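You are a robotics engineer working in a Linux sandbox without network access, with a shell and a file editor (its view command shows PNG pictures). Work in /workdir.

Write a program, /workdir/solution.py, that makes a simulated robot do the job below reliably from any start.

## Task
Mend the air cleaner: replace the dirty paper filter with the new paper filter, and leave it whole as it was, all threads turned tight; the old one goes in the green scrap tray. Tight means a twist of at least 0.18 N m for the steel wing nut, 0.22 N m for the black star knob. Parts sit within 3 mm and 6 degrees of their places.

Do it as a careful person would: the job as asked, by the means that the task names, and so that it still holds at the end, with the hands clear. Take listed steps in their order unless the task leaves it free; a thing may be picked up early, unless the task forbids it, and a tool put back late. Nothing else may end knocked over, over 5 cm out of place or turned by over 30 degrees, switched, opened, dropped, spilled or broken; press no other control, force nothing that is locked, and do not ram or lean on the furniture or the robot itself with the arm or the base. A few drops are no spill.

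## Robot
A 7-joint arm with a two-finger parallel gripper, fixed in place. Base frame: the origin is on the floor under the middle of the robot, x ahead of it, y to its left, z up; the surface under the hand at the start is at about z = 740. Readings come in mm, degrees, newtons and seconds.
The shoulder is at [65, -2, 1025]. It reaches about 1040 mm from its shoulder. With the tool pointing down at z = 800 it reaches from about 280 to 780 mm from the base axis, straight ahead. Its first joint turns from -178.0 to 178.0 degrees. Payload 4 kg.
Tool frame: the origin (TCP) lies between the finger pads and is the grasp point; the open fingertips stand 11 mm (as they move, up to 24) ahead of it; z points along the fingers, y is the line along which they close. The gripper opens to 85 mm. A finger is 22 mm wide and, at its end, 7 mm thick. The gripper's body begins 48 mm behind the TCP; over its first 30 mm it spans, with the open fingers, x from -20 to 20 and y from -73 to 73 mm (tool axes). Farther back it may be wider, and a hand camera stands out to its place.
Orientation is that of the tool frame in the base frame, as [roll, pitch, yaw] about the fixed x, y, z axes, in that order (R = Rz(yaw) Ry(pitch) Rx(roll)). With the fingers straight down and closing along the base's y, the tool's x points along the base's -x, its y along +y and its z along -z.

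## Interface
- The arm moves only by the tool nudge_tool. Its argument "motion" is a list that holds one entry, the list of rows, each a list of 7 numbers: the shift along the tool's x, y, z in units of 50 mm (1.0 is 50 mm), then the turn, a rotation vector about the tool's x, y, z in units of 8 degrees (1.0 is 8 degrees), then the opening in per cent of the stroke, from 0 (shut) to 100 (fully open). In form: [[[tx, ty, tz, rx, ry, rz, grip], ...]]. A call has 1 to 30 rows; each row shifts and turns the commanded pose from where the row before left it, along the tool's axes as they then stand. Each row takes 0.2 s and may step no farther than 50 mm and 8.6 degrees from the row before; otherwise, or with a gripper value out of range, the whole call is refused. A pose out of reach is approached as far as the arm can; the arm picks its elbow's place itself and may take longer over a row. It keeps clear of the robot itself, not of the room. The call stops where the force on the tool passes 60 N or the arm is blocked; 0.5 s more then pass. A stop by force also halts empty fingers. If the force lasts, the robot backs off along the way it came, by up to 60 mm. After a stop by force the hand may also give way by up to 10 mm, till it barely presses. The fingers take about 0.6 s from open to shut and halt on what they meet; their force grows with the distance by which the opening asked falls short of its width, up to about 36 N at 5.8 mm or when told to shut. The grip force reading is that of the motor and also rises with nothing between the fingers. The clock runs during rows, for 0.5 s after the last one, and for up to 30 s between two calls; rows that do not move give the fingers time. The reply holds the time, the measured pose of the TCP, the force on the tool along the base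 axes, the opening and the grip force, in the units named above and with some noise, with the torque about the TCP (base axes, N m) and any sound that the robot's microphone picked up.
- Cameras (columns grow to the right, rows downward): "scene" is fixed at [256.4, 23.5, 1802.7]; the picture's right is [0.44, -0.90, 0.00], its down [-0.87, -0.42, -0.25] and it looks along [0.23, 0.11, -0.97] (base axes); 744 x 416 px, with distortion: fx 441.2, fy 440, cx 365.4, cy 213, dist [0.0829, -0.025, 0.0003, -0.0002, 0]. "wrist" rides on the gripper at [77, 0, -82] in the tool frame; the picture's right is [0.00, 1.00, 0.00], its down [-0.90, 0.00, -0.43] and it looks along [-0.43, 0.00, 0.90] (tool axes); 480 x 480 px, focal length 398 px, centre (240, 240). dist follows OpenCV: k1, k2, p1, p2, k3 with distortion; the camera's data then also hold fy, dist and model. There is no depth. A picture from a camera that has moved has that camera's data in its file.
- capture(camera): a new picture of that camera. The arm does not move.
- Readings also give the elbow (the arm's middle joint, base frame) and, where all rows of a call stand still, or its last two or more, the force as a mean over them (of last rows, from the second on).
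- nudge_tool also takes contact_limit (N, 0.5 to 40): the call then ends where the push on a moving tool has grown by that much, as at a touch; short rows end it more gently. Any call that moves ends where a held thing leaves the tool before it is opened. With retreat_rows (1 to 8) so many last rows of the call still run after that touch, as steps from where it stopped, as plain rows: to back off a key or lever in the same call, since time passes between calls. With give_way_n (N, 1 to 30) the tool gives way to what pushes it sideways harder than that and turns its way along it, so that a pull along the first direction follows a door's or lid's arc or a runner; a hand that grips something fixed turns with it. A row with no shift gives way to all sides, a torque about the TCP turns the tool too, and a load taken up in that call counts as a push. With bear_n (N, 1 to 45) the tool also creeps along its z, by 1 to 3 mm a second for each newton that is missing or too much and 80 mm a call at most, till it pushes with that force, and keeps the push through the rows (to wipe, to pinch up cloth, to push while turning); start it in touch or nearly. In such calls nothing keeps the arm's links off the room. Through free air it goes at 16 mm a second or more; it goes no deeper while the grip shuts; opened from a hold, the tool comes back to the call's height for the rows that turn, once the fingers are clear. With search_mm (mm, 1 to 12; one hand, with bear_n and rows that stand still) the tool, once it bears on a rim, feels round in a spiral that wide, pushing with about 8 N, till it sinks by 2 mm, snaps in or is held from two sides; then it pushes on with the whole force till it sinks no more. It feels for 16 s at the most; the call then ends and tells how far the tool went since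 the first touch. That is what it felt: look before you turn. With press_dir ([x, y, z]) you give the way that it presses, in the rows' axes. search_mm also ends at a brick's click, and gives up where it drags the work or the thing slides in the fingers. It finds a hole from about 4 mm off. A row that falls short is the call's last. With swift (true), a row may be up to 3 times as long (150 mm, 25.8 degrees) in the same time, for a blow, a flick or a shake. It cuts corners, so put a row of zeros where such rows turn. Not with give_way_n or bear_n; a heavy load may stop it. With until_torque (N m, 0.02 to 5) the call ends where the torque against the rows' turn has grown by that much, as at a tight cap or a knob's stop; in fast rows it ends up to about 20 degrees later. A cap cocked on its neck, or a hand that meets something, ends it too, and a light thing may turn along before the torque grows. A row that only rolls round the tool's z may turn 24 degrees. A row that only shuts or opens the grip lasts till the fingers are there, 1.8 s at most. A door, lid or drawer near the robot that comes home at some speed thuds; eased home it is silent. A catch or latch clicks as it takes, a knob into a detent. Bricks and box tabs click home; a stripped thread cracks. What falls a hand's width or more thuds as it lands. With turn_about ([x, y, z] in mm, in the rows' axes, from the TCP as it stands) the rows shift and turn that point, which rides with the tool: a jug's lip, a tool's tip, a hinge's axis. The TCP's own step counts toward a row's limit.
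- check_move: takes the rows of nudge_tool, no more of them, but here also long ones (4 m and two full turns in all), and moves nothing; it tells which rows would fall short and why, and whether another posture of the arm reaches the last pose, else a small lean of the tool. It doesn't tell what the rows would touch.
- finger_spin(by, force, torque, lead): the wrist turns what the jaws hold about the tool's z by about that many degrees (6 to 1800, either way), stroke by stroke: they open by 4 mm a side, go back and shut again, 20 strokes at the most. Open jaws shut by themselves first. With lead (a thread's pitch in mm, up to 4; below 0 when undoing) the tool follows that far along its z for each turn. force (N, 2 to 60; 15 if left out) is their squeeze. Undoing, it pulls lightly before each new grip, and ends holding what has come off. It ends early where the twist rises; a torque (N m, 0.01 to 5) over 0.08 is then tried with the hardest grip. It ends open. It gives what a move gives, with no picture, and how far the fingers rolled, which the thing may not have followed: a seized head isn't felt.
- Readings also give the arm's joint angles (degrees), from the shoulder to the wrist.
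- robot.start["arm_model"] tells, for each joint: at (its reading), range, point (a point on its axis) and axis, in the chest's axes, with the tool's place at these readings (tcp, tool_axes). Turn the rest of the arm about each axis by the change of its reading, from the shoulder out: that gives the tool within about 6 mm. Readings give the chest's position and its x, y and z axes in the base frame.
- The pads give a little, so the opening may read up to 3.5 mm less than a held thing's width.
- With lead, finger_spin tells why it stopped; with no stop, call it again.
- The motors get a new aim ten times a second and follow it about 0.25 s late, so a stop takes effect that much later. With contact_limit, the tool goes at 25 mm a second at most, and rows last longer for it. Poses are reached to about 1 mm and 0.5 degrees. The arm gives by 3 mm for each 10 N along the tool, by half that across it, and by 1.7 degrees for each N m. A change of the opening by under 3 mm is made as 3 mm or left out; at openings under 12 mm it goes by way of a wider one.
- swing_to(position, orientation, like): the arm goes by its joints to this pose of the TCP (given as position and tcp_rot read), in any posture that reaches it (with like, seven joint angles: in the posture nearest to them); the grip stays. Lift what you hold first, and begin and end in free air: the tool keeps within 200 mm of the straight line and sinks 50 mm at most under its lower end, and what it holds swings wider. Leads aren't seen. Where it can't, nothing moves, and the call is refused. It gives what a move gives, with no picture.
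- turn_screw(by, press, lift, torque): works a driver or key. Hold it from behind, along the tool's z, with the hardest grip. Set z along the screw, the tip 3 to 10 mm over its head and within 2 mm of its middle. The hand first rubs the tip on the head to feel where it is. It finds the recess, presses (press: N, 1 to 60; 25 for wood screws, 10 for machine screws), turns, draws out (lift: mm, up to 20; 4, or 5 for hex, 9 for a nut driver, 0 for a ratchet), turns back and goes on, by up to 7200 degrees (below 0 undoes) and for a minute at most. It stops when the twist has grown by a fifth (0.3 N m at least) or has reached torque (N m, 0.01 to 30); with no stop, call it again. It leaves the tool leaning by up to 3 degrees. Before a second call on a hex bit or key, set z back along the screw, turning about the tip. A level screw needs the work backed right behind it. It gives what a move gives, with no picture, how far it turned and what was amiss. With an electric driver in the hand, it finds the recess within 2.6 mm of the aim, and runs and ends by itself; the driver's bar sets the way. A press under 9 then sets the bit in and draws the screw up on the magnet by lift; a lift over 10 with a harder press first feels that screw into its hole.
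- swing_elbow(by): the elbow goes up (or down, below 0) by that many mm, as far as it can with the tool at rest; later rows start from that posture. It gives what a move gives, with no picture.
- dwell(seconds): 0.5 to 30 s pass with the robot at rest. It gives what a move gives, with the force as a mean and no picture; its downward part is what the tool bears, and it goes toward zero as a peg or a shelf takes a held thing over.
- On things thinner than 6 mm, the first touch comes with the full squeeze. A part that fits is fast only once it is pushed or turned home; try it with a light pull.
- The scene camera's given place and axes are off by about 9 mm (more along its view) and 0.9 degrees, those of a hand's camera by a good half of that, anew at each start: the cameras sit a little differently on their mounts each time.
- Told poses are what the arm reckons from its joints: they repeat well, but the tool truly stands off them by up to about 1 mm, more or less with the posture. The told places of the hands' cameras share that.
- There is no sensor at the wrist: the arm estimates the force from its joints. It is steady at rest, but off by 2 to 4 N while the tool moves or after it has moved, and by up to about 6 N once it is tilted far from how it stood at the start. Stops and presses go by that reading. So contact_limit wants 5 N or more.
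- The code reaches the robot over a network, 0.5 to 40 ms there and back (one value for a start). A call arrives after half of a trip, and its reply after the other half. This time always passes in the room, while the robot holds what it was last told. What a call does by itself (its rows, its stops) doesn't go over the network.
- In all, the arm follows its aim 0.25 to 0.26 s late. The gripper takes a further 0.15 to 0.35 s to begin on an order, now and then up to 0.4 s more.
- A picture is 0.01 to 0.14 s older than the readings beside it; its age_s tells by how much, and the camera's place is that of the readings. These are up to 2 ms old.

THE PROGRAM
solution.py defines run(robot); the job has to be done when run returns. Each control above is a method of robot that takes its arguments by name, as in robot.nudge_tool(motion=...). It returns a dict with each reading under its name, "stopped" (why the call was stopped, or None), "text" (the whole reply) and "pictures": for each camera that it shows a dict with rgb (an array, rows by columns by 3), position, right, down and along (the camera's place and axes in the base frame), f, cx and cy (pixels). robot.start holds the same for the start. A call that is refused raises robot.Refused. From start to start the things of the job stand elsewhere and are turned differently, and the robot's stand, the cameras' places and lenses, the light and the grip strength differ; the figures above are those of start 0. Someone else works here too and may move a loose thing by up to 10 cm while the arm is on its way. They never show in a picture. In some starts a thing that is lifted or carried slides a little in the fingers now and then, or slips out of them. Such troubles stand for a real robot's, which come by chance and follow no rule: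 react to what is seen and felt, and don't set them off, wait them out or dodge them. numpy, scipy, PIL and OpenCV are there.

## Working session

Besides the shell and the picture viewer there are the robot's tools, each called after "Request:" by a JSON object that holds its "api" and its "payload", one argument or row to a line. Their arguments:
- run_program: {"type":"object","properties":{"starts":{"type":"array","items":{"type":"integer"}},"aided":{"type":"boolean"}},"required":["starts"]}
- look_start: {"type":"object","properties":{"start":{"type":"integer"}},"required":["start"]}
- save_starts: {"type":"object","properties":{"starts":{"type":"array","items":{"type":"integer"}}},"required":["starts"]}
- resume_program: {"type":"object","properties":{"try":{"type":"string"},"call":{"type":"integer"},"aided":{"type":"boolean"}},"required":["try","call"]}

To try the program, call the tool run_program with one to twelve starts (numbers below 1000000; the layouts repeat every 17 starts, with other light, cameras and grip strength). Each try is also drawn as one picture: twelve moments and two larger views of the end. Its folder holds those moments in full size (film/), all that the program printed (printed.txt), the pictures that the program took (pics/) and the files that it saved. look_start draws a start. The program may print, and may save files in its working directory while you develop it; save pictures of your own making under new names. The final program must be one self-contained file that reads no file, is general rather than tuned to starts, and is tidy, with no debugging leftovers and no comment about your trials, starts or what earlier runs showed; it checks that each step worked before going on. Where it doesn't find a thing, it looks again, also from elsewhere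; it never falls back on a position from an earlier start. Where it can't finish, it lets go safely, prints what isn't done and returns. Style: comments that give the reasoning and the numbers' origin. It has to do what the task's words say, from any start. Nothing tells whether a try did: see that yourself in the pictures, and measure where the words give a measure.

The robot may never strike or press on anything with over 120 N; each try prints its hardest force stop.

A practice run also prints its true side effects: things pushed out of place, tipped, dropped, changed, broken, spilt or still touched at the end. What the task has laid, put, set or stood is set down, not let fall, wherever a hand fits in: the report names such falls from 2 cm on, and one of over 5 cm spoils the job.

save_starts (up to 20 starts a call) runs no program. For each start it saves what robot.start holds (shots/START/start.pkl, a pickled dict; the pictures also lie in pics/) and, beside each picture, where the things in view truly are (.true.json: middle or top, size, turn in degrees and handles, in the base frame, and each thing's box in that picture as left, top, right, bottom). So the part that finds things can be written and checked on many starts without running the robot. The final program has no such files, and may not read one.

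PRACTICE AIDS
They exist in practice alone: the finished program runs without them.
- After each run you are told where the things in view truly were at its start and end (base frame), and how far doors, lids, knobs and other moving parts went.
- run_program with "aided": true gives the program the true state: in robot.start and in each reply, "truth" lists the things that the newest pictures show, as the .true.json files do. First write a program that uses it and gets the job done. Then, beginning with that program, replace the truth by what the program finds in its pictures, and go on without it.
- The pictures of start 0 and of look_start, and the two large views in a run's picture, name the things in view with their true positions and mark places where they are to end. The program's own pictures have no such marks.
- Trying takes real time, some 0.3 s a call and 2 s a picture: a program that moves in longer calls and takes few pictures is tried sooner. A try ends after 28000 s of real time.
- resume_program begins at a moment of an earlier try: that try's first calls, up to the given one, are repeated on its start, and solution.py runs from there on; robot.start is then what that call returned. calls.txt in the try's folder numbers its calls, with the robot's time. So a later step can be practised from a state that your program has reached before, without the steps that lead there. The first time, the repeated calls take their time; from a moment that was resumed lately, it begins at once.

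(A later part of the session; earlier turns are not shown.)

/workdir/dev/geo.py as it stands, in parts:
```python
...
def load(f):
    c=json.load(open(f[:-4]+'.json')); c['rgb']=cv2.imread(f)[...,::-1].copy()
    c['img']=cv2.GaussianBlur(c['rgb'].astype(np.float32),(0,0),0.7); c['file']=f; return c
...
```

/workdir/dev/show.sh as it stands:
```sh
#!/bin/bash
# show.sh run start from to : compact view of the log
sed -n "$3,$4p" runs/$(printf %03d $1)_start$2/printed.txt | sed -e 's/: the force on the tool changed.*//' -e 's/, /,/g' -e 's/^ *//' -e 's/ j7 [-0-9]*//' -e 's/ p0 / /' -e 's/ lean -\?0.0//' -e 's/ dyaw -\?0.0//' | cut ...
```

```bash
cd /workdir; dev/show.sh 18 0 560 900 | grep -v "^> inspect\|choose_hand\|^< close_on\|^> close_on\|^> sink\|^< sink" | cut -c1-170 | head -230; cat dev/x_foam.py
```

```text
. [438.4,-15.4,959.5] y-182.3 e [-0.4,-0.1,-0.0] -0.1 F [-0.4,0.7,1.1] Tz 0.07 w 64.0 0.2  n1 
> look_at_stack dirty filter t=506
. [550.0,209.0,959.7] y-156.8 e [0.4,-1.0,0.2] -0.1 F [0.0,0.9,0.6] Tz 0.07 w 64.0 0.1  n7 
. [549.7,210.1,932.2] y-156.8 e [0.1,0.1,0.1] -0.1 F [0.2,0.3,0.6] Tz -0.01 w 64.0 0.0  n1 
#68 find DIRTY [549.4,210.3,790.1] yaw -0.0 dtool [-0.09,-0.31,-0.56] S 0.92 T [550.0,210.0] z790.0 y-90.0 t0
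. [549.6,210.0,877.1] y-156.8 e [0.0,0.0,-0.4] -0.0 F [-0.5,1.0,1.2] Tz 0.1 w 64.0 0.0  n2 
. [549.3,210.2,856.3] y-156.8 e [-0.3,0.2,-0.2] -0.1 F [-0.6,0.7,1.8] Tz 0.0 w 64.0 0.1  n8 co=6.0 
#69 refine DIRTY [549.7,210.0,789.5] yaw -0.0 dtool [0.07,0.04,-0.0] S 0.90 T [550.0,210.0] z790.0 y-90.0 t0
. [549.4,210.1,856.5] y-156.8 e [-0.2,0.1,-0.0] -0.1 F [-0.5,1.0,2.0] Tz 0.04 w 43.7 35.3  n1 
< inspect [0.11,-0.25,-0.18,0.03,0.85,0.0]
#70 inspected
> slide 168.6 t=514
. [549.4,210.1,856.5] y-156.8 e [0.1,0.2,-0.0] -0.1 F [-0.5,1.0,1.9] Tz 0.05 w 43.7 35.9 H[0.6,0.3,38.5] t0 y-90.0 n1 
. [548.9,209.8,975.1] y-156.8 e [-0.4,-0.1,0.0] -0.1 F [-0.2,1.0,1.2] Tz -0.06 w 43.7 35.9 H[1.1,0.2,38.1] t0 y-90.0 n80 co=6.0 
< slide True
< inspect [1.23,-0.02,-0.53,0.75,0.91,0.0]
#71 inspected
> scrap t=533
> set_down [434.7,-11.2,743.5] -181.7 t=533
. [548.6,210.0,981.4] y-156.8 e [-0.7,0.1,0.3] -0.1 F [-0.2,1.5,0.1] Tz -0.05 w 43.7 35.4 H[0.4,0.1,38.4] t0 y-90.0 n1 
. [433.5,-11.2,980.7] y-181.7 e [-0.8,0.0,-0.4] 0.0 F [0.1,1.9,-0.8] Tz -0.08 w 43.7 35.6 H[0.6,0.7,38.7] t0 y-115.0 n10 
< inspect [1.28,0.16,-0.95,0.71,0.88,0.0]
#72 inspected
. [433.9,-11.6,824.8] y-181.7 e [-0.4,-0.4,-0.7] 0.0 F [0.3,0.9,1.9] Tz 0.03 w 43.7 36.0 H[1.2,0.3,38.8] t0 y-115.0 n7 
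< inspect [0.28,-0.15,-0.19,-0.0,0.88,0.0]
#73 inspected
. [434.8,-11.3,810.5] y-181.7 e [0.5,-0.1,0.0] 0.1 F [-1.0,0.5,1.8] Tz -0.06 w 43.7 35.6 H[0.4,0.6,38.5] t0 y-114.0 n19 co=6.0 STOP in row 19
. [434.8,-11.3,810.5] y-181.7 e [0.5,-0.1,0.0] 0.1 F [-1.2,0.7,1.7] Tz -0.06 w 43.7 35.6 H[0.4,0.6,38.5] t0 y-114.0 n1 
. [434.8,-11.3,810.5] y-181.7 e [0.5,-0.1,0.0] 0.1 F [-0.5,0.9,0.7] Tz 0.05 w 64.5 0.0 H[0.2,0.7,38.5] t0 y-114.0 n1 
. [434.6,-11.5,844.6] y-181.7 e [0.3,-0.3,0.1] 0.1 F [0.2,0.8,0.3] Tz -0.09 w 64.5 0.1  n3 
> locate dirty filter  t=546
#74 find DIRTY [435.1,-11.5,743.5] yaw -24.9 dtool [0.24,0.05,0.0] S 0.95 T [435.0,-12.0] z744.0 y-114.0 t0
> persist <bound method Job.install of <<run_path>.Job object at 0x7f312d5bda90>> new filter t=546
> install new filter t=546
> put_on new filter t=546
> pick new filter t=546
. [434.5,-11.5,844.2] y-181.7 e [0.2,-0.3,-0.3] 0.1 F [0.2,0.9,0.5] Tz -0.06 w 64.5 0.0  n1 
. [434.3,-11.4,960.1] y-181.7 e [0.0,-0.2,0.6] 0.1 F [0.4,0.7,0.9] Tz 0.02 w 64.5 0.0  n5 
. [394.9,159.1,959.1] y-135.0 e [-0.5,-0.1,-0.4] 0.0 F [-0.1,0.4,0.4] Tz 0.12 w 64.5 0.0  n6 
> locate new filter  t=550
#75 find NEW [391.4,157.5,739.5] yaw -0.0 dtool [-3.93,-1.67,0.01] S 0.91 T [392.0,158.0] z740.0 y170.0 t0
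. [391.7,157.1,839.9] y-135.0 e [0.3,-0.4,-0.6] -0.1 F [0.5,0.8,1.6] Tz 0.07 w 64.5 0.1  n3 
> locate new filter  t=551
#76 find NEW [392.1,158.0,739.5] yaw -0.0 dtool [0.75,0.13,-0.0] S 0.86 T [392.0,158.0] z740.0 y170.0 t0
. [391.5,158.7,827.1] y-135.0 e [-0.6,0.7,-0.4] 0.0 F [-0.7,1.3,1.9] Tz -0.04 w 64.5 0.0  n1 
. [392.3,157.5,806.0] y-135.0 e [0.2,-0.5,-0.5] 0.0 F [0.0,1.6,1.4] Tz 0.17 w 64.5 0.1  n7 co=6.0 
#77 find NEW [392.3,157.6,739.5] yaw -0.0 dtool [-0.13,0.4,0.0] S 0.97 T [392.0,158.0] z740.0 y170.0 t0
. [392.5,157.6,806.1] y-135.0 e [0.4,-0.4,-0.4] 0.0 F [-0.4,1.6,1.3] Tz 0.19 w 43.7 35.2  n1 
< inspect [0.05,0.19,-0.1,0.1,0.92,0.0]
#78 inspected
. [391.8,158.0,981.3] y-135.0 e [-0.3,0.0,0.6] 0.0 F [0.3,0.5,1.2] Tz 0.01 w 43.7 35.7 H[0.1,0.1,38.3] t0 y170.0 n7 
. [550.1,210.6,979.8] y-156.8 e [0.4,0.6,-0.9] -0.1 F [-0.2,0.2,0.5] Tz 0.07 w 43.7 35.2 H[-0.4,0.6,37.8] t0 y148.0 n7 
< inspect [1.44,0.2,-0.56,1.02,0.87,1.0]
#79 inspected
. [548.6,209.2,978.1] y-156.8 e [0.3,-0.2,0.0] -0.0 F [1.0,0.3,1.0] Tz 0.06 w 43.7 35.1 H[0.2,0.4,38.1] t0 y149.0 n1 
> slide 48.5 t=560
. [548.7,209.3,978.3] y-156.8 e [0.4,-0.1,0.2] -0.0 F [1.0,0.3,0.9] Tz 0.06 w 43.7 35.8 H[0.0,0.5,38.3] t0 y149.0 n1 
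. [548.9,209.6,856.3] y-156.8 e [0.6,0.2,2.3] -0.0 F [2.5,1.2,6.8] Tz 0.02 w 43.2 34.7 H[-0.0,-0.3,38.3] t1 y152.0 n83 co=6.0 
< slide True
< inspect [-1.42,-0.28,0.41,0.59,0.84,1.0]
#80 inspected
. [548.9,209.5,856.3] y-156.8 e [0.6,0.1,0.0] -0.0 F [3.8,1.5,2.0] Tz 0.03 w 43.2 34.8 H[0.0,-0.4,38.3] t1 y152.0 n1 
. [547.8,209.2,856.3] y-156.8 e [-0.5,-0.2,0.0] -0.0 F [-0.1,0.0,0.9] Tz 0.0 w 64.5 0.0 H[2.4,0.2,38.3] t0 y153.0 n1 
> look_at_stack new filter t=581
. [549.4,210.1,931.4] y-156.8 e [-0.2,0.1,-0.7] -0.0 F [0.0,0.9,1.0] Tz -0.09 w 64.5 0.0  n2 
#81 find NEW [548.9,210.0,790.4] yaw -0.0 dtool [-0.61,-0.26,-0.93] S 0.90 T [550.0,210.0] z790.0 y153.0 t0
> persist <bound method Job.install of <<run_path>.Job object at 0x7f312d5bda90>> foam sleeve t=583
> install foam sleeve t=583
> put_on foam sleeve t=583
> pick foam sleeve t=583
. [549.3,210.1,931.3] y-156.8 e [-0.3,0.1,-0.8] -0.0 F [-0.1,1.0,1.2] Tz -0.11 w 76.4 0.0  n1 
. [549.3,209.9,958.7] y-156.8 e [-0.3,-0.1,-0.8] -0.0 F [0.3,0.1,0.4] Tz -0.06 w 76.4 0.0  n2 
. [610.3,-30.2,959.5] y-176.3 e [0.5,-0.4,0.0] 0.0 F [0.9,1.5,0.8] Tz 0.08 w 76.4 0.1  n7 
> locate foam sleeve  t=587
#82 find FOAM [609.5,-30.3,739.5] yaw -26.3 dtool [-0.33,0.52,-0.0] S 0.74 T [610.0,-30.0] z740.0 y-116.0 t0
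. [609.4,-30.6,835.8] y-176.3 e [-0.1,-0.3,0.3] 0.1 F [-0.8,1.1,0.3] Tz -0.07 w 76.4 0.1  n4 
> locate foam sleeve  t=589
#83 find FOAM [609.8,-30.2,739.5] yaw -26.3 dtool [0.31,-0.12,0.0] S 0.88 T [610.0,-30.0] z740.0 y-116.0 t0
. [609.8,-29.9,822.5] y-176.3 e [0.0,0.3,0.0] 0.1 F [0.3,1.0,1.0] Tz 0.13 w 76.4 0.1  n1 
. [609.7,-30.0,801.7] y-176.3 e [-0.1,0.2,-0.3] 0.1 F [-0.2,2.0,1.1] Tz -0.11 w 76.4 0.0  n7 co=6.0 
#84 find FOAM [609.7,-30.0,739.5] yaw -26.3 dtool [-0.1,-0.21,-0.0] S 0.96 T [610.0,-30.0] z740.0 y-116.0 t0
. [609.7,-30.1,802.1] y-176.3 e [-0.1,0.1,0.1] 0.1 F [-0.1,2.0,1.5] Tz -0.11 w 54.9 1.7  n1 
< inspect [-3.64,0.13,3.0,-1.65,0.74,0.0]
#85 inspected
. [610.5,-29.9,977.2] y-176.3 e [0.7,0.3,0.5] 0.1 F [-0.6,0.1,1.5] Tz 0.05 w 54.9 1.3 H[0.6,0.2,36.2] t0 y-116.0 n7 
. [549.3,210.9,977.0] y-156.8 e [-0.2,0.9,0.3] 0.2 F [-0.4,1.1,2.1] Tz -0.13 w 54.9 1.1 H[0.7,0.2,36.0] t0 y-97.0 n10 
< inspect [-1.06,0.22,0.93,-1.87,0.74,0.0]
#86 inspected
. [549.4,210.2,974.2] y-156.8 e [-0.1,0.2,-0.5] 0.2 F [0.6,0.9,2.2] Tz -0.12 w 54.9 0.9 H[0.9,-0.4,36.2] t0 y-97.0 n1 
> slide 52.5 t=598
. [549.5,210.3,974.6] y-156.8 e [-0.0,0.3,-0.1] 0.2 F [0.6,1.0,2.2] Tz -0.12 w 54.9 0.9 H[1.7,0.1,36.6] t0 y-97.0 n1 
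. [549.7,210.2,855.0] y-156.8 e [0.2,0.2,0.4] 0.2 F [-0.4,1.1,3.5] Tz -0.11 w 58.0 15.2 H[0.2,0.4,35.0] t2 y-96.0 n81 co=6.0 
< slide True
< inspect [3.15,0.13,-4.07,0.55,0.7,0.0]
#87 inspected
. [549.7,210.2,855.0] y-156.8 e [0.2,0.2,0.0] 0.2 F [-0.3,1.1,3.5] Tz -0.12 w 58.0 15.0 H[0.2,0.4,35.0] t1 y-96.0 n1 
. [549.6,210.1,854.6] y-156.8 e [0.1,0.1,-0.4] 0.2 F [-0.2,1.1,3.2] Tz -0.07 w 76.4 0.0 H[0.3,0.3,34.6] t0 y-97.0 n1 
> look_at_stack foam sleeve t=620
. [549.8,210.8,931.9] y-156.8 e [0.2,0.8,-0.2] 0.2 F [0.8,0.5,0.3] Tz -0.06 w 76.4 0.0  n2 
#88 find FOAM [549.3,210.2,793.1] yaw 0.0 dtool [-0.24,-0.26,0.41] S 0.90 T [550.0,210.0] z794.0 y-97.0 t0
> persist <bound method Job.install of <<run_path>.Job object at 0x7f312d5bda90>> retainer t=621
> install retainer t=621
> put_on retainer t=621
> pick retainer t=621
. [549.9,210.6,931.2] y-156.8 e [0.3,0.6,-0.9] 0.2 F [0.6,0.7,0.1] Tz -0.08 w 46.3 0.0  n1 
. [549.4,210.4,958.8] y-156.8 e [-0.2,0.4,-0.7] 0.2 F [-0.3,0.9,0.2] Tz -0.22 w 46.3 0.1  n2 
. [319.8,249.6,958.7] y-129.3 e [0.1,0.2,-0.8] 0.0 F [0.8,0.5,1.0] Tz -0.09 w 46.3 0.0  n6 
> locate retainer  t=626
#89 find RETAINER [319.1,249.3,739.5] yaw 20.7 dtool [-0.47,-0.44,-0.0] S 1.00 T [320.0,249.0] z740.0 y-69.0 t0
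. [319.7,248.7,797.3] y-129.3 e [0.6,-0.6,-0.2] 0.0 F [0.1,0.4,1.7] Tz 0.02 w 46.3 0.0  n5 
> locate retainer  t=627
#90 find RETAINER [319.8,249.1,739.5] yaw 20.7 dtool [0.31,0.63,-0.0] S 1.00 T [320.0,249.0] z740.0 y-69.0 t0
. [320.0,248.9,784.2] y-129.3 e [0.3,-0.2,-0.3] 0.0 F [0.9,2.2,1.5] Tz 0.04 w 46.3 0.0  n1 
. [320.8,249.0,767.7] y-129.3 e [1.1,-0.1,0.2] 0.0 F [-0.2,0.6,1.8] Tz -0.02 w 46.3 0.1  n6 co=6.0 
#91 find RETAINER [319.8,249.2,739.5] yaw 20.7 dtool [0.02,-0.01,-0.0] S 0.92 T [320.0,249.0] z740.0 y-69.0 t0
. [320.8,248.9,767.6] y-129.3 e [1.1,-0.2,0.1] 0.0 F [-0.2,0.4,2.0] Tz -0.02 w 25.2 36.1  n1 
< inspect [0.26,-0.11,-0.4,-0.08,0.83,0.0]
#92 inspected
. [319.9,249.0,958.8] y-129.3 e [0.2,-0.1,-0.7] 0.0 F [-0.5,1.6,0.3] Tz -0.09 w 24.4 36.2 H[0.0,0.1,20.8] t0 y-61.0 n8 
. [550.0,210.2,959.7] y-156.8 e [-0.0,-0.0,0.2] 0.1 F [-0.3,0.6,1.4] Tz 0.07 w 24.4 35.6 H[-0.0,0.2,20.7] t0 y-88.0 n10 
< inspect [1.33,0.25,-1.86,0.2,0.76,0.0]
#93 inspected
. [549.9,210.4,940.0] y-156.8 e [-0.1,0.2,-0.2] 0.1 F [0.8,1.5,1.2] Tz 0.14 w 24.4 35.3 H[-0.1,0.4,21.0] t0 y-88.0 n1 
> slide 104.5 t=638
. [549.7,210.2,940.1] y-156.8 e [-0.3,-0.0,-0.1] 0.1 F [0.1,0.8,1.6] Tz 0.13 w 24.4 35.9 H[0.2,0.3,21.1] t0 y-88.0 n1 
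. [549.8,210.8,873.5] y-156.8 e [-0.2,0.6,1.4] 0.1 F [-0.3,0.4,3.8] Tz 0.05 w 24.4 36.4 H[-0.2,0.8,20.5] t0 y-88.0 n46 co=6.0 
< slide True
< inspect [0.28,0.43,-0.49,0.04,0.64,0.0]
#94 inspected
. [549.8,210.8,873.5] y-156.8 e [-0.2,0.6,-0.0] 0.1 F [0.4,0.7,1.1] Tz 0.04 w 24.4 35.9 H[-0.2,0.8,20.5] t0 y-88.0 n1 
. [549.8,210.8,873.4] y-156.8 e [-0.2,0.6,-0.1] 0.1 F [0.2,0.6,1.0] Tz 0.06 w 45.5 0.1 H[-0.2,0.8,20.4] t0 y-88.0 n1 
> look_at_stack retainer t=651
. [549.5,210.4,932.7] y-156.8 e [-0.1,0.4,0.6] 0.1 F [0.8,0.7,0.3] Tz 0.05 w 45.5 0.0  n2 
#95 find RETAINER [549.5,210.4,845.7] yaw -0.0 dtool [0.09,-0.38,-0.18] S 0.88 T [550.0,210.0] z846.0 y-88.0 t0
> persist <bound method Job.install of <<run_path>.Job object at 0x7f312d5bda90>> wing nut t=652
> install wing nut t=652
> screw_on wing nut 128 t=652
> put_on wing nut 128 t=652
> pick wing nut t=652
. [549.6,210.7,931.6] y-156.8 e [0.0,0.7,-0.5] 0.1 F [0.5,0.7,0.3] Tz -0.02 w 48.4 0.0  n1 
. [549.0,210.5,959.6] y-156.8 e [-0.6,0.5,0.1] 0.1 F [0.5,1.5,0.7] Tz -0.14 w 48.4 0.1  n2 
. [621.0,79.8,959.3] y-173.6 e [0.5,-0.2,-0.2] 0.1 F [0.0,0.6,1.9] Tz 0.12 w 48.4 0.0  n4 
> locate wing nut  t=655
#96 find NUT [619.5,80.0,739.5] yaw 2256.6 dtool [-1.04,-0.16,-0.0] dyaw 0.2 S 0.85 T [620.0,80.0] z740.0 y-81.0 t0
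. [619.9,80.3,800.1] y-173.4 e [0.4,0.2,-0.5] -0.1 F [0.5,1.0,0.7] Tz 0.05 w 48.4 0.0  n4 
> locate wing nut  t=657
#97 find NUT [620.0,80.1,739.5] yaw 2256.6 dtool [0.5,-0.03,-0.0] S 0.84 T [620.0,80.0] z740.0 y-81.0 t0
. [619.8,80.4,787.5] y-173.4 e [-0.2,0.3,-0.1] -0.1 F [-0.5,0.6,1.9] Tz -0.06 w 48.4 0.1  n1 
. [619.7,80.1,765.7] y-173.4 e [-0.3,-0.0,-0.1] -0.1 F [-0.9,0.5,1.2] Tz 0.12 w 48.4 0.0  n8 co=6.0 
#98 find NUT [620.4,80.0,739.5] yaw 2256.6 dtool [0.43,0.14,-0.0] dyaw 0.1 S 0.84 T [620.0,80.0] z740.0 y-81.0 t0
. [619.6,80.1,765.9] y-173.4 e [-0.4,-0.0,0.1] -0.1 F [-1.0,0.5,1.3] Tz 0.12 w 36.9 35.3  n1 
< inspect [0.11,-0.31,-0.22,-0.09,0.85,0.0]
#99 inspected
. [619.8,80.4,958.9] y-173.4 e [-0.2,0.3,-0.6] -0.1 F [0.7,1.3,2.0] Tz 0.04 w 36.9 36.3 H[1.1,0.5,17.9] t0 y-81.0 n8 
. [550.6,210.0,958.9] y-1.8 e [0.2,-0.0,-0.6] 0.1 F [1.1,0.9,0.1] Tz -0.11 w 36.9 35.8 H[-0.4,0.0,17.9] t0 y91.0 n22 
< inspect [-0.74,0.26,0.75,-1.2,0.84,0.0]
#100 inspected
> slide 126.5 t=669
. [550.7,210.0,959.2] y-1.8 e [0.3,-0.0,-0.3] -0.0 F [1.0,0.9,0.2] Tz -0.12 w 36.9 35.7 H[-0.3,0.0,18.2] t0 y91.0 n1 
. [550.1,210.0,892.5] y-1.8 e [-0.3,-0.0,0.1] -0.0 F [-0.5,0.9,2.7] Tz 0.16 w 36.9 36.0 H[0.1,-0.0,18.5] t0 y91.0 n45 co=6.0 
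< slide True
< inspect [-0.45,0.38,0.95,0.78,0.77,0.0]
#101 inspected
. [550.1,210.0,892.5] y-1.8 e [-0.3,-0.0,1.2] -0.0 F [-2.7,-0.3,5.8] Tz 0.15 w 36.9 35.7 H[0.1,-0.0,18.5] t0 y91.0 n1 
. [550.0,210.1,891.4] y-311.8 e [-0.4,0.1,0.1] 0.1 F [-2.4,-0.1,4.6] Tz 0.03 w 36.9 35.6 H[0.1,-0.1,18.4] t0 y141.0 n39 
. [550.0,210.1,891.4] y-311.8 e [-0.4,0.1,-0.0] 0.1 F [-2.5,-0.3,4.8] Tz 0.02 w 36.9 35.7 H[0.1,-0.1,18.4] t0 y141.0 n1 
> is_caught t=690
. [550.0,210.1,891.4] y-311.8 e [-0.4,0.1,-2.5] -0.0 F [-1.9,0.6,-1.9] Tz 0.01 w 36.9 35.8 H[0.0,-0.1,18.4] t0 y141.0 n2 
. [550.0,210.1,891.4] y-311.8 e [-0.4,0.1,-0.0] -0.0 F [-2.1,1.5,2.2] Tz 0.01 w 36.9 35.1 H[0.1,-0.1,18.4] t0 y141.0 n1 
< is_caught True
. [550.7,209.7,890.7] y-311.8 e [0.3,-0.3,-0.7] -0.0 F [-0.1,0.9,1.7] Tz -0.14 w 47.6 0.1 H[0.2,0.7,17.7] t0 y141.0 n1 
> regrip wing nut  -91.8 t=693
. [550.3,209.9,890.9] y-41.7 e [-0.1,-0.1,-0.5] 0.2 F [0.7,0.4,1.4] Tz 0.02 w 47.6 0.1  n21 
#102 find NUT [549.7,210.1,864.7] yaw 2118.2 dtool [0.02,0.13,0.33] dyaw -0.1 S 0.65 T [550.0,210.0] z865.0 y141.0 t0
. [550.2,210.3,890.7] y-41.8 e [0.6,0.3,-0.3] 0.3 F [0.6,0.6,1.6] Tz 0.1 w 47.6 0.1  n1 
. [549.7,210.1,890.7] y-41.8 e [0.1,0.1,-0.3] -0.1 F [-0.8,0.5,3.4] Tz 0.05 w 16.1 35.9  n1 
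> tighten -296.8 t=700
. [549.6,209.7,889.7] y-296.8 e [-0.0,-0.3,-1.3] 0.1 F [0.8,1.8,-0.3] Tz 0.04 w 16.1 36.1 H[-0.4,-0.2,17.7] t0 y-114.0 n32 un=0.3 
< tighten False
. [549.6,209.8,890.7] y-296.8 e [-0.0,-0.2,-0.3] 0.1 F [-0.3,0.8,1.7] Tz -0.14 w 48.1 0.0 H[-0.3,-0.2,18.7] t0 y-114.0 n1 
> regrip wing nut  -91.8 t=710
. [549.7,210.3,890.9] y-116.8 e [0.1,0.3,-0.1] 0.2 F [-1.0,0.5,0.5] Tz 0.06 w 48.1 0.1  n14 
#103 find NUT [549.8,209.6,863.3] yaw 1864.8 dtool [-0.32,0.38,0.37] dyaw 1.6 S 0.66 T [550.0,210.0] z864.0 y-114.0 t0
. [549.7,210.0,888.6] y-115.2 e [0.1,-0.0,-1.0] -0.1 F [0.6,0.7,0.6] Tz 0.16 w 48.1 0.1  n1 
. [549.8,210.1,889.3] y-115.2 e [0.2,0.1,-0.3] -0.1 F [0.4,0.9,0.6] Tz 0.21 w 16.4 35.5  n1 
> tighten -296.8 t=715
. [549.8,209.9,888.9] y-296.8 e [0.2,-0.1,-0.7] 0.1 F [1.3,1.6,-0.6] Tz 0.26 w 16.1 36.1 H[-0.1,-0.2,16.9] t0 y65.0 n23 un=0.3 
< tighten False
. [549.7,209.8,889.4] y-296.8 e [0.1,-0.2,-0.2] 0.1 F [0.3,0.6,1.7] Tz -0.11 w 48.1 0.2 H[-0.3,-0.2,17.4] t0 y65.0 n1 
> regrip wing nut  -91.8 t=723
. [549.5,209.8,889.1] y-116.8 e [-0.1,-0.2,-0.5] 0.3 F [-0.2,1.2,0.9] Tz -0.06 w 48.1 0.0  n14 
#104 find NUT [550.1,210.5,863.5] yaw 1682.2 dtool [0.67,0.25,-0.55] dyaw -1.0 S 0.66 T [550.0,210.0] z864.0 y65.0 t0
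. [549.5,210.0,889.2] y-116.8 e [-0.1,-0.0,-0.4] -0.0 F [-0.2,0.7,1.3] Tz -0.08 w 16.1 36.0  n1 
> tighten -296.8 t=728
. [549.6,209.9,888.7] y-296.8 e [-0.0,-0.1,-0.9] -0.0 F [0.2,1.1,0.3] Tz -0.2 w 16.1 36.0 H[-0.2,-0.3,17.7] t0 y-115.0 n23 un=0.3 
< tighten False
. [549.8,209.7,889.5] y-296.8 e [0.2,-0.3,-0.1] -0.0 F [-0.2,1.1,2.3] Tz 0.06 w 48.1 0.1 H[-0.3,-0.0,18.5] t0 y-115.0 n1 
> regrip wing nut  -91.8 t=738
. [550.0,210.7,889.9] y-117.8 e [0.4,0.7,0.3] 0.2 F [0.7,0.5,2.6] Tz -0.11 w 48.1 0.0  n14 
#105 find NUT [550.1,210.1,863.4] yaw 1503.2 dtool [0.31,0.45,-0.41] dyaw 1.0 S 0.64 T [550.0,210.0] z863.0 y-115.0 t0
. [549.8,209.9,889.1] y-117.8 e [0.2,-0.1,-0.5] 0.1 F [-0.1,0.4,1.9] Tz 0.06 w 16.1 35.6  n1 
> tighten -296.8 t=744
. [549.9,209.9,888.7] y-296.8 e [0.3,-0.1,-0.9] -0.0 F [-0.2,0.7,0.4] Tz 0.05 w 16.1 35.6 H[-0.1,-0.0,17.7] t0 y66.0 n23 un=0.3 
< tighten False
. [549.8,209.9,889.5] y-296.8 e [0.2,-0.1,-0.1] -0.1 F [0.4,0.7,1.1] Tz -0.07 w 47.6 0.0 H[-0.2,-0.1,18.5] t0 y66.0 n1 
> regrip wing nut  -91.8 t=751
. [549.6,209.7,889.0] y-115.8 e [-0.0,-0.3,-0.6] 0.2 F [-1.0,1.2,0.7] Tz 0.15 w 47.6 0.0  n14 
#106 find NUT [550.0,210.9,863.0] yaw 1323.7 dtool [0.96,-0.03,-0.04] dyaw -0.5 S 0.62 T [550.0,210.0] z863.0 y66.0 t0
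. [549.5,210.0,889.8] y-115.8 e [-0.1,-0.0,0.2] 0.2 F [-0.1,0.5,0.8] Tz 0.06 w 15.6 36.3  n1 
> tighten -296.8 t=756
. [549.7,210.1,889.1] y-296.8 e [0.1,0.1,-0.5] -0.0 F [-0.9,1.4,0.0] Tz 0.11 w 15.6 36.0 H[-0.0,-0.3,19.1] t0 y-115.0 n23 un=0.3 
< tighten False
. [549.8,210.1,889.1] y-296.8 e [0.2,0.1,-0.5] -0.0 F [-0.7,1.4,0.1] Tz 0.13 w 48.4 0.1 H[0.0,-0.2,19.1] t0 y-115.0 n1 
> regrip wing nut  -91.8 t=762
. [549.8,210.4,888.9] y-117.3 e [0.2,0.4,-0.7] 0.3 F [-0.6,0.3,0.0] Tz 0.03 w 48.4 0.2  n14 
#107 find NUT [550.1,210.8,862.9] yaw 1142.1 dtool [0.92,0.1,-0.56] dyaw -0.6 S 0.69 T [550.0,210.0] z862.0 y-115.0 t0
. [549.8,210.3,889.1] y-117.3 e [0.2,0.3,-0.5] 0.2 F [-0.7,0.0,0.0] Tz 0.02 w 15.6 35.8  n1 
> tighten -296.8 t=767
. [549.6,209.9,888.6] y-296.8 e [-0.0,-0.1,-1.0] 0.2 F [-0.6,1.5,-1.5] Tz -0.1 w 15.6 35.7 H[-0.2,-0.3,19.6] t0 y65.0 n23 un=0.3 
< tighten False
. [549.7,209.8,889.4] y-296.8 e [0.1,-0.2,-0.2] 0.2 F [-0.6,0.9,0.2] Tz 0.11 w 48.4 0.0 H[-0.2,-0.2,20.4] t0 y65.0 n1 
> regrip wing nut  -91.8 t=775
. [549.6,209.9,888.9] y-117.4 e [-0.0,-0.1,-0.7] 0.1 F [-0.3,0.9,0.8] Tz -0.1 w 48.4 0.0  n14 
#108 find NUT [550.3,210.8,861.6] yaw 962.5 dtool [1.01,0.23,0.8] dyaw -0.2 S 0.68 T [550.0,210.0] z861.0 y65.0 t0
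. [549.3,210.1,887.7] y-117.5 e [-0.3,0.1,-0.2] -0.1 F [0.4,1.3,1.2] Tz -0.14 w 48.4 0.1  n1 
. [549.5,210.0,887.7] y-117.5 e [-0.1,-0.0,-0.2] -0.1 F [1.6,0.7,1.3] Tz -0.11 w 16.1 36.3  n1 
> tighten -296.8 t=781
. [549.8,210.1,887.0] y-296.8 e [0.2,0.1,-0.9] 0.1 F [0.2,1.3,-0.7] Tz 0.12 w 16.1 35.9 H[0.0,-0.2,18.0] t0 y-114.0 n23 un=0.3 
< tighten False
. [549.7,210.2,888.1] y-296.8 e [0.1,0.2,0.2] 0.1 F [0.3,1.2,1.1] Tz 0.15 w 47.6 0.0 H[0.1,-0.4,19.1] t0 y-114.0 n1 

import random
def _mend(self):
    arm, bench = self.arm, self.bench
    self.survey(); self.calibrate()
    for part in (KNOB, COVER, NUT, RETAINER, FOAM):
        self.remove(part)
    rng = random.Random(int(bench.stud.foot[0] * 100))
    def still(n): arm.follow([(arm.position, arm.yaw, arm.pitch)] * n)
    def grab(hold, ask):
        FOAM.hold, FOAM.squeeze, FOAM.width = hold, ask, ask
        self.pick(FOAM); arm.held = None
    combos = [(h, a) for h in (62.5, 52.5, 40) for a in (55.5, 53, 50)]
    rng.shuffle(combos)
    for hold, ask in combos[:5]:
        print('EXP creep', hold, ask)
        grab(hold, ask)
        z = arm.position[2]
        arm.go(arm.at_height(z + 15))
        for _ in range(4): still(20)
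        self.look()
        foot = self.held_pose().foot * [1, 1, 0] + bench.height * UP
        arm.feel(arm.at_height(z)); self.let_go(); arm.go(arm.at_height(z + 60))
        bench.loose[FOAM] = Pose(foot)
    for hold, ask in [(52.5, 55.5), (52.5, 54), (52.5, 52), (52.5, 50)] if rng.random() < 0.5 else [(42, 55.5), (42, 54), (42, 52), (42, 50)]:
        print('EXP insert', hold, ask)
        grab(hold, ask)
        yaw = arm.easy_yaw(bench.stud.foot)
        self.travel(self.hand_for(bench.stud.foot, yaw), yaw)
        arm.go(self.hand_for(bench.on_stud(112), yaw), stride=20)
        self.look()
        while arm.position[2] > bench.height + 116.6:
            if not arm.feel(arm.at_height(max(arm.position[2] - 3, bench.height + 116.5))): break
        self.look()
        self.let_go()
        FOAM.hold, FOAM.squeeze, FOAM.width = 62.5, 54.5, 56
        self.remove(FOAM)
Job.mend = _mend
```

View /workdir/runs/018_start0/film.png

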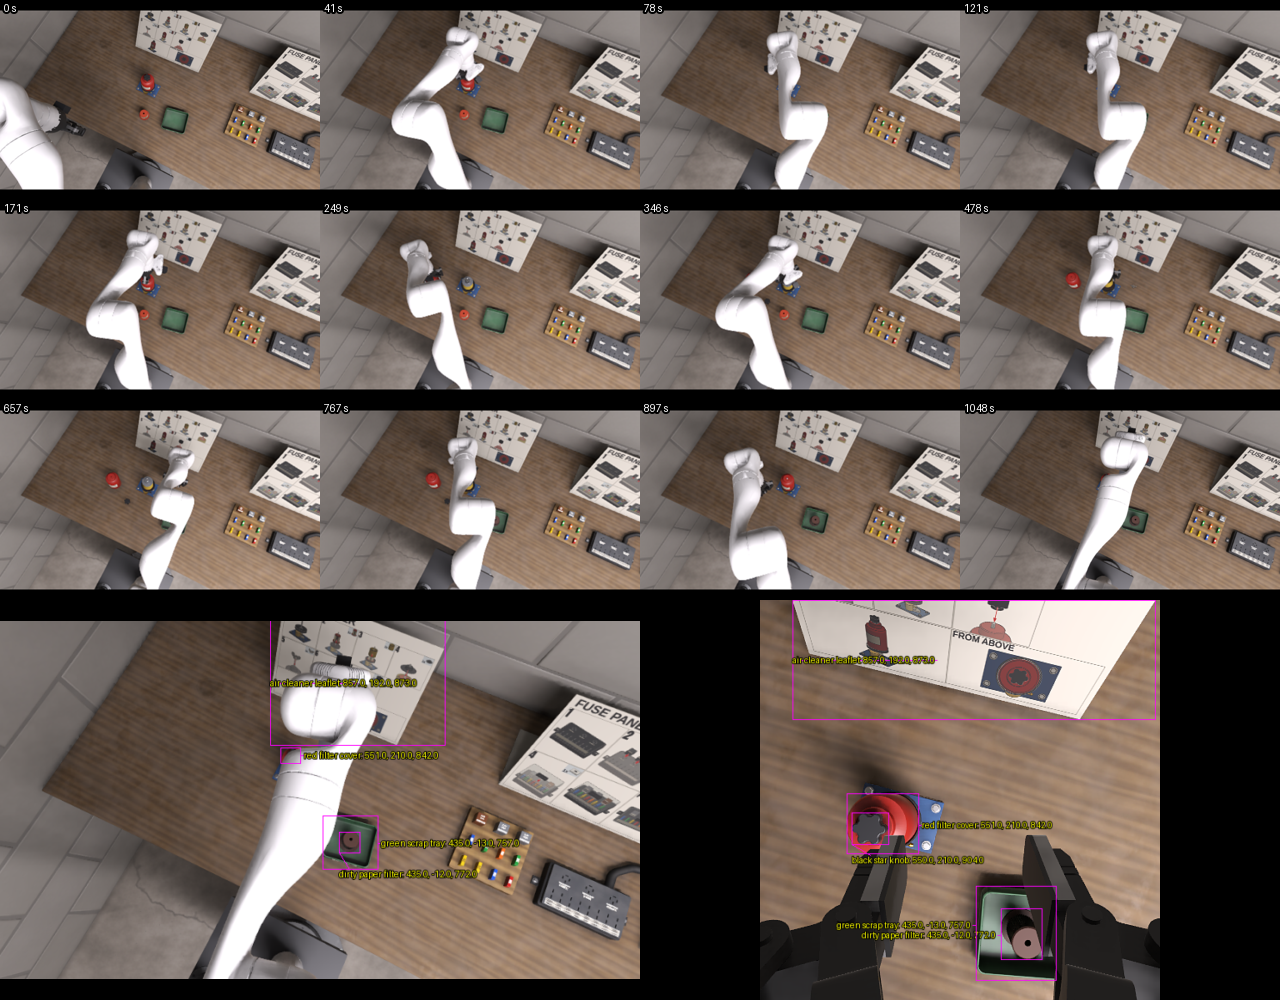

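```bash
cd /workdir; grep -n "tighten True" runs/018_start{0,4,5,11}/printed.txt | cut -c1-80; f=runs/018_start0/printed.txt; for n in $(grep -n "tighten True" $f | cut -d: -f1); do dev/show.sh 18 0 $((n-12)) $((n+5)) | cut -c1-150; echo; done; grep -h "STOP" runs/018_start0/printed.txt | head -3; python - <<'E'
import pickle
L=pickle.load(open('runs/018_start0/log.pkl','rb'))
print({k:v for k,v in L['pics'][20].items() if k not in('truth','cam')})
E
```

```text
runs/018_start0/printed.txt:897:      < tighten True
runs/018_start0/printed.txt:1080:      < tighten True
runs/018_start4/printed.txt:915:      < tighten True
runs/018_start4/printed.txt:1109:      < tighten True
runs/018_start5/printed.txt:900:      < tighten True
runs/018_start5/printed.txt:1086:      < tighten True
runs/018_start11/printed.txt:989:      < tighten True
runs/018_start11/printed.txt:1177:      < tighten True
. [549.6,209.7,884.4] y-116.8 e [-0.3,-0.1,-1.0] 0.3 F [0.5,0.9,0.8] Tz -0.12 w 47.6 0.0  n14 
#112 find NUT [550.2,210.8,859.8] yaw 264.7 dtool [0.98,0.23,0.52] dyaw 21.5 S 0.75 T [550.0,210.0] z859.0 y87.0 t0
. [549.7,210.1,885.2] y-95.3 e [0.1,0.1,-0.9] 0.2 F [-0.2,1.1,1.2] Tz 0.1 w 47.6 0.1  n3 
> close_on wing nut  14.3 t=838
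. [549.7,210.2,885.4] y-95.3 e [0.1,0.2,-0.7] 0.1 F [-0.2,1.3,1.0] Tz 0.09 w 16.1 36.1  n1 
< close_on True
> tighten -296.8 t=839
. [550.0,210.2,886.2] y-135.5 e [0.0,0.0,0.0] 0.0 F [1.2,0.3,0.7] Tz -0.01 w 14.8 36.0 H[-0.1,0.1,19.2] t0 y69.0 n26 un=0.3 STOP in row 6: the torque 
. [549.9,210.1,886.3] y-138.5 e [-0.1,-0.1,0.1] 0.9 F [0.3,0.2,0.9] Tz 0.48 w 14.8 35.4 H[0.0,0.1,19.3] t0 y69.0 n1 
. [549.9,210.1,886.3] y-141.5 e [-0.1,-0.1,0.1] 1.2 F [-0.2,0.3,2.2] Tz 0.38 w 14.8 36.1 H[0.0,0.1,19.3] t0 y67.0 n1 
. [549.9,210.1,886.3] y-144.5 e [-0.1,-0.1,0.1] 1.3 F [-0.2,1.4,1.0] Tz 0.69 w 14.8 35.9 H[0.0,0.1,19.3] t0 y64.0 n1 
. [549.9,210.1,886.3] y-147.5 e [-0.1,-0.1,0.1] 1.3 F [0.1,0.4,1.0] Tz 0.63 w 15.1 35.8 H[0.0,0.1,19.3] t0 y62.0 n1 
< tighten True
. [549.9,210.1,886.3] y-147.5 e [-0.1,-0.1,0.1] 0.2 F [-0.2,0.4,0.3] Tz 0.1 w 48.1 0.1 H[-0.0,0.2,19.3] t0 y62.0 n1 
> look_at_stack wing nut t=845
. [549.4,209.9,932.4] y-147.5 e [-0.2,-0.2,0.3] 0.2 F [0.5,1.6,1.0] Tz 0.02 w 48.1 0.0  n2 
#113 find NUT [549.8,210.2,858.0] yaw 59.0 dtool [0.24,-0.03,0.49] dyaw 59.0 S 0.76 T [550.0,210.0] z859.0 y62.0 t0
> persist <bound method Job.install of <<run_path>.Job object at 0x7f312d5bda90>> cover t=846

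. [549.7,209.9,922.9] y-296.8 p-0 e [0.1,-0.1,0.0] 0.2 F [-0.5,1.0,2.0] Tz 0.11 w 45.5 0.0 H[-0.4,-0.2,18.9] t0 y123.0 n1 
> regrip star knob  -31.8 t=1031
. [549.9,209.6,923.4] y-56.8 p-0 e [0.3,-0.4,0.5] -0.1 F [1.2,0.6,0.9] Tz -0.01 w 45.5 0.1  n19 
#134 find KNOB [549.6,210.6,894.5] yaw 240.6 dtool [0.5,0.33,-0.27] dyaw -2.6 S 0.99 T [550.0,210.0] z894.0 y123.0 t0
> close_on star knob  29.4 t=1036
. [549.9,209.6,923.4] y-56.8 p-0 e [0.3,-0.4,0.5] 0.1 F [-0.2,-0.4,0.9] Tz 0.04 w 29.1 35.8  n1 
< close_on True
> tighten -296.8 t=1037
. [549.4,209.9,923.0] y-192.3 p-0 e [0.0,0.0,0.0] 0.0 F [0.6,2.9,1.7] Tz -0.49 w 29.1 35.7 H[0.5,-0.2,19.0] t0 y-12.0 n30 un=0.3 STOP in row 18: the t
. [549.4,209.9,923.0] y-195.3 p-0 e [0.0,0.0,0.0] 1.9 F [0.7,1.1,2.1] Tz 0.54 w 29.1 35.6 H[0.5,-0.2,19.0] t0 y-13.0 n1 
. [549.4,209.9,923.0] y-198.3 p-0 e [0.0,0.0,0.0] 2.0 F [-1.1,-1.0,3.2] Tz 0.57 w 29.6 35.8 H[0.5,-0.2,19.0] t0 y-16.0 n1 
. [549.4,209.9,923.0] y-201.3 p-0 e [0.0,0.0,0.0] 2.1 F [-1.2,0.0,2.0] Tz 0.67 w 29.6 36.0 H[0.5,-0.3,19.0] t0 y-19.0 n1 
< tighten True
. [549.4,209.9,922.9] y-201.3 p-0 e [0.0,0.0,-0.1] 1.1 F [-0.6,0.6,1.3] Tz -0.05 w 45.5 0.1 H[0.5,-0.3,18.9] t0 y-19.0 n1 
> look_at_stack star knob t=1044
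. [549.8,210.1,957.0] y-201.3 e [0.2,0.1,0.5] 1.1 F [-0.6,0.5,0.5] Tz 0.11 w 45.5 0.0  n1 
#135 find KNOB [550.0,209.9,893.9] yaw 38.8 dtool [0.43,-0.05,-0.42] dyaw 11.2 S 0.96 T [550.0,210.0] z894.0 y-19.0 t0
. [549.8,210.0,959.4] y-201.3 e [0.2,-0.0,-0.1] 1.1 F [-0.5,-0.3,0.3] Tz 0.02 w 45.5 0.0  n1 

  . [549.5, 210.1, 937.6] y-291.8 p0 e [-0.2, 0.3, -0.0] 0.0 F [-0.7, 1.2, 1.7] Tz -0.09 w 0.0 26.3 j7 -119  n28 co=6.0 STOP in row 13: the force on the tool changed by as much as was ask
  . [549.5, 210.1, 937.6] y-291.8 p0 e [-0.2, 0.3, 0.0] 0.0 F [-0.6, 1.2, 1.5] Tz 0.08 w 0.0 26.7 j7 -119  n20 co=6.0 STOP in row 6: the force on the tool changed by as much as was aske
        . [420.1, 280.0, 768.1] y-142.1 p0 e [-0.0, -0.1, 0.0] -0.2 F [-0.4, 0.9, 1.9] Tz 0.04 w 29.6 35.8 j7 -8 H[0.7, 0.6, 18.1] t0 y-142.0 n19 co=6.0 STOP in row 19: the force on the tool changed by as much as was ask
{'stopped': None, 'clock': 168.8, 'position': [549.9, 210.1, 926.1], 'tcp_rot': [-179.8, 0.1, -70.5], 'contact_force': [-0.3, 1.9, 0.6], 'wrist_torque': [-0.33, -0.51, 0.19], 'gripper_width': 45.5, 'gripper_force': 0.0, 'joint angles': [34.1, 36.3, 19.2, 79.4, -12.4, 66.2, -83.9], 'elbow': [270.9, 136.0, 1363.1], "joints allow a turn about the tool's z of": [120.0, -310.0], 'chest position': [0.0, 0.1, 1024.8], 'chest axes': [[1.0, 0.0, 0.0], [0.0, 1.0, 0.0], [0.0, 0.0, 1.0]], 'taken': '', 'mount': array([ 0.49103994,  3.00481071, -3.02064575, -0.11367068, -0.66275993,
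        2.3409115 ]), 'margin': 1.0, 'grasp': None}
```

```bash
cd /workdir; n=$(grep -n "EXP insert" runs/019_start3/printed.txt | head -1 | cut -d: -f1); dev/show.sh 19 3 $n $((n+75)) | grep -v "^> inspect\|choose_hand\|^< close_on\|^> close_on\|^> sink\|^< sink" | cut -c1-170; grep -h "left the tool" runs/018_start*/printed.txt | cut -c1-220 | head
```

```text
          . [429.9, -30.4, 801.5] y-180.0 p-0 e [0.0, 0.0, 0.0] 0.0 F [-0.1, 0.5, 3.0] Tz 0.08 w 54.8 2.2 j7 4  n1 STOP in row 1: the held thing left the tool; the commanded pose is 
      . [650.9, 209.9, 976.4] y-160.5 p-0 e [0.0, 0.0, 0.0] 0.0 F [-0.4, 0.5, 0.3] Tz 0.2 w 55.7 0.0 j7 -1 H[-1.8, 7.6, 115.4] t19 y-85.0 n10 STOP in row 10: the held thing left the tool; the commanded pose is
      . [420.1, -29.7, 846.8] y-184.9 p-0 e [0.0, 0.0, 0.0] 0.0 F [0.2, -2.4, -0.8] Tz 0.17 w 54.7 1.3 j7 2 H[1.7, 0.1, 35.8] t0 y-110.0 n7 STOP in row 2: the held thing left the tool; the commanded pose is 
      . [700.9, 210.3, 983.2] y-161.8 p0 e [0.0, 0.0, 0.0] 0.0 F [1.2, 0.4, -2.1] Tz -0.17 w 55.6 0.1 j7 -0 H[4.0, -1.6, 125.2] t14 y-88.0 n1 STOP in row 1: the held thing left the tool; the commanded pose is 
        . [548.3, 159.4, 915.8] y-161.8 p0 e [0.0, 0.0, 0.0] 0.0 F [2.0, -0.4, 1.0] Tz 0.08 w 53.3 0.1 j7 -3 H[-1.0, -0.0, 60.8] t11 y-89.0 n81 co=6.0 STOP in row 12: the held thing left the tool; the commanded pose is
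        . [603.6, 210.2, 895.0] y-158.8 p0 e [0.0, 0.0, 0.0] 0.0 F [-0.1, -0.5, 1.8] Tz -0.08 w 44.8 0.0 j7 -2 H[-2.4, -0.6, 75.0] t0 y-77.0 n1 STOP in row 1: the held thing left the tool; the commanded pose is 
        . [551.4, 109.8, 902.7] y-167.5 p0 e [0.0, 0.0, 0.0] 0.0 F [-0.6, 0.3, -1.3] Tz -0.01 w 56.7 11.4 j7 -8 H[-0.3, -0.3, 35.7] t1 y-78.0 n81 co=6.0 STOP in row 19: the held thing left the tool; the commanded pose is
      . [551.7, 110.5, 982.4] y-167.4 p-0 e [0.0, 0.0, 0.0] 0.0 F [-1.9, -0.8, -0.6] Tz -0.07 w 55.6 0.1 j7 -5 H[-4.0, -5.4, 119.4] t12 y-92.0 n1 STOP in row 1: the held thing left the tool; the commanded pose is 
        . [600.7, 111.3, 960.0] y-168.2 p0 e [0.0, 0.0, 0.0] 0.0 F [0.2, 3.3, 0.7] Tz -0.09 w 52.8 0.0 j7 -1 H[-0.2, 2.3, 140.0] t0 y-96.0 n81 co=6.0 STOP in row 15: the held thing left the tool; the commanded pose issed: -e expression #1, char 4: unexpected ','
```

```bash
cd /workdir; grep -n "EXP" runs/019_start3/printed.txt runs/019_start7/printed.txt | cut -c1-100; n=$(grep -n "EXP insert" runs/019_start7/printed.txt | head -1 | cut -d: -f1); dev/show.sh 19 7 $n $((n+62)) | grep -v "^> inspect\|choose_hand\|^< close_on\|^> close_on\|^> sink\|^< sink" | cut -c1-170
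```

```text
runs/019_start3/printed.txt:549:EXP creep 52.5 53
runs/019_start3/printed.txt:580:EXP creep 40 53
runs/019_start3/printed.txt:611:EXP creep 62.5 53
runs/019_start3/printed.txt:642:EXP creep 52.5 55.5
runs/019_start3/printed.txt:673:EXP creep 40 50
runs/019_start7/printed.txt:551:EXP creep 40 53
runs/019_start7/printed.txt:582:EXP creep 52.5 55.5
runs/019_start7/printed.txt:613:EXP creep 52.5 53
runs/019_start7/printed.txt:644:EXP creep 52.5 50sed: -e expression #1, char 4: unexpected ','
```

```bash
cd /workdir; ls runs | tail -8; for s in 3 7; do wc -l runs/019_start$s/printed.txt; tail -c 2600 runs/019_start$s/printed.txt | head -c 500; echo; done; grep -c "EXP" runs/019*/printed.txt; dev/show.sh 19 3 549 580 | cut -c1-170
```

```text
018_start6
018_start7
018_start8
018_start9
019_start3
019_start7
019_start8
019_start9
728 runs/019_start3/printed.txt
 arm.held = None
    ~~~~~~~~~^^^^^^
  File "solution.py", line 1245, in g
    try: r = f(self, *a, **k)
             ~^^^^^^^^^^^^^^^
  File "solution.py", line 959, in pick
    self.inspect()
    ~~~~~~~~~~~~^^
  File "solution.py", line 1297, in _inspect
    try: return _insp(job)
                ~~~~~^^^^^
  File "solution.py", line 1245, in g
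    try: r = f(self, *a, **k)
             ~^^^^^^^^^^^^^^^
  File "solution.py", line 1245, in g
    try: r = f(self, *a, **k)
             ~^^^^^^^^
719 runs/019_start7/printed.txt
 arm.held = None
    ~~~~~~~~~^^^^^^
  File "solution.py", line 1245, in g
    try: r = f(self, *a, **k)
             ~^^^^^^^^^^^^^^^
  File "solution.py", line 959, in pick
    self.inspect()
    ~~~~~~~~~~~~^^
  File "solution.py", line 1297, in _inspect
    try: return _insp(job)
                ~~~~~^^^^^
  File "solution.py", line 1245, in g
    try: r = f(self, *a, **k)
             ~^^^^^^^^^^^^^^^
  File "solution.py", line 1245, in g
    try: r = f(self, *a, **k)
             ~^^^^^^^^
runs/019_start3/printed.txt:5
runs/019_start7/printed.txt:4
runs/019_start8/printed.txt:9
runs/019_start9/printed.txt:1
EXP creep 52.5 53
> pick foam sleeve t=517
. [320.4,250.4,835.6] y-136.1 e [-0.2,-0.1,-0.4] -0.1 F [-0.7,0.6,-0.5] Tz -0.12 w 76.1 0.1  n1 
> choose_hand foam sleeve [320.0,250.5,792.5]  (0,-8,-16,-24,-32) -136.1 t=518
< choose_hand [-139.24,0.0]
. [320.5,250.4,960.5] y-136.1 e [-0.1,-0.1,0.5] -0.1 F [-0.9,1.0,1.9] Tz -0.09 w 76.1 0.1  n5 
. [320.6,250.5,960.3] y-139.2 e [0.6,-0.0,0.3] 0.1 F [0.3,0.4,2.0] Tz 0.03 w 76.1 0.1  n1 
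> locate foam sleeve  t=520
#67 find FOAM [319.9,250.6,740.0] yaw 25.8 dtool [-0.02,-0.13,-0.0] S 0.76 T [321.0,251.0] z740.0 y-64.0 t0
. [320.2,251.6,835.9] y-139.2 e [0.3,0.9,-0.1] 0.2 F [0.7,2.1,-0.9] Tz 0.07 w 76.1 0.0  n4 
> locate foam sleeve  t=522
#68 find FOAM [320.0,250.2,740.0] yaw 25.8 dtool [-0.19,0.44,0.0] S 0.88 T [321.0,251.0] z740.0 y-64.0 t0
. [320.0,249.5,822.6] y-139.2 e [-0.0,-0.6,-0.4] 0.2 F [1.1,0.0,0.7] Tz 0.27 w 76.1 0.1  n1 
> sink [320.0,250.2,792.5] t=522
. [319.6,250.1,792.7] y-139.2 e [-0.4,-0.0,0.2] 0.2 F [-0.2,-0.1,1.9] Tz 0.27 w 76.1 0.0  n11 co=6.0 
< sink True
#69 find FOAM [319.9,250.4,740.0] yaw 25.8 dtool [0.06,-0.23,0.0] S 0.94 T [321.0,251.0] z740.0 y-64.0 t0
> close_on foam sleeve  t=525
. [319.7,250.2,793.1] y-139.2 e [-0.3,0.1,0.6] 0.2 F [0.0,-0.2,2.6] Tz 0.28 w 52.1 2.3  n1 
< close_on True
> inspect t=527
< inspect [-0.01,0.5,0.16,0.17,0.43,0.0]
#70 inspected
. [320.0,250.6,807.7] y-139.2 e [-0.0,0.5,0.2] 0.2 F [-0.4,0.0,-0.4] Tz -0.22 w 52.1 1.9 H[1.0,0.4,27.7] t0 y-64.0 n1 
. [320.0,250.5,807.3] y-139.2 e [-0.0,0.4,-0.2] 0.2 F [-0.4,0.0,-0.4] Tz -0.21 w 52.1 2.1 H[1.1,0.3,31.3] t0 y-64.0 n20 
. [320.0,250.5,807.3] y-139.2 e [-0.0,0.4,-0.2] 0.2 F [-0.4,0.0,-0.4] Tz -0.23 w 52.3 3.3 H[1.1,0.3,35.3] t0 y-64.0 n20 
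. [320.0,250.5,807.3] y-139.2 e [-0.0,0.4,-0.2] 0.2 F [-0.5,0.1,-0.5] Tz -0.22 w 52.1 2.4 H[1.2,0.3,40.3] t0 y-64.0 n20 
. [320.0,250.5,807.4] y-139.2 e [-0.0,0.4,-0.1] 0.2 F [-0.4,0.0,-0.4] Tz -0.23 w 52.3 1.3 H[1.2,0.3,41.4] t0 y-64.0 n20 
. [319.6,250.1,801.4] y-139.0 e [0.0,0.0,0.0] 0.0 F [0.8,-0.3,-0.1] Tz 0.16 w 51.6 1.4 H[1.0,-0.4,35.4] t0 y-64.0 n10 co=6.0 STOP in row 5: the held thing left the tool; 
. [319.3,249.9,801.4] y-139.0 e [-0.3,-0.2,0.0] -0.0 F [0.7,-0.1,-0.2] Tz 0.15 w 76.1 0.1 H[1.4,-0.4,35.4] t0 y-64.0 n1 
. [319.3,249.8,852.7] y-139.0 e [-0.3,-0.3,0.2] 0.0 F [0.1,-0.9,-0.5] Tz 0.06 w 76.1 0.1  n2 
EXP creep 40 53
```

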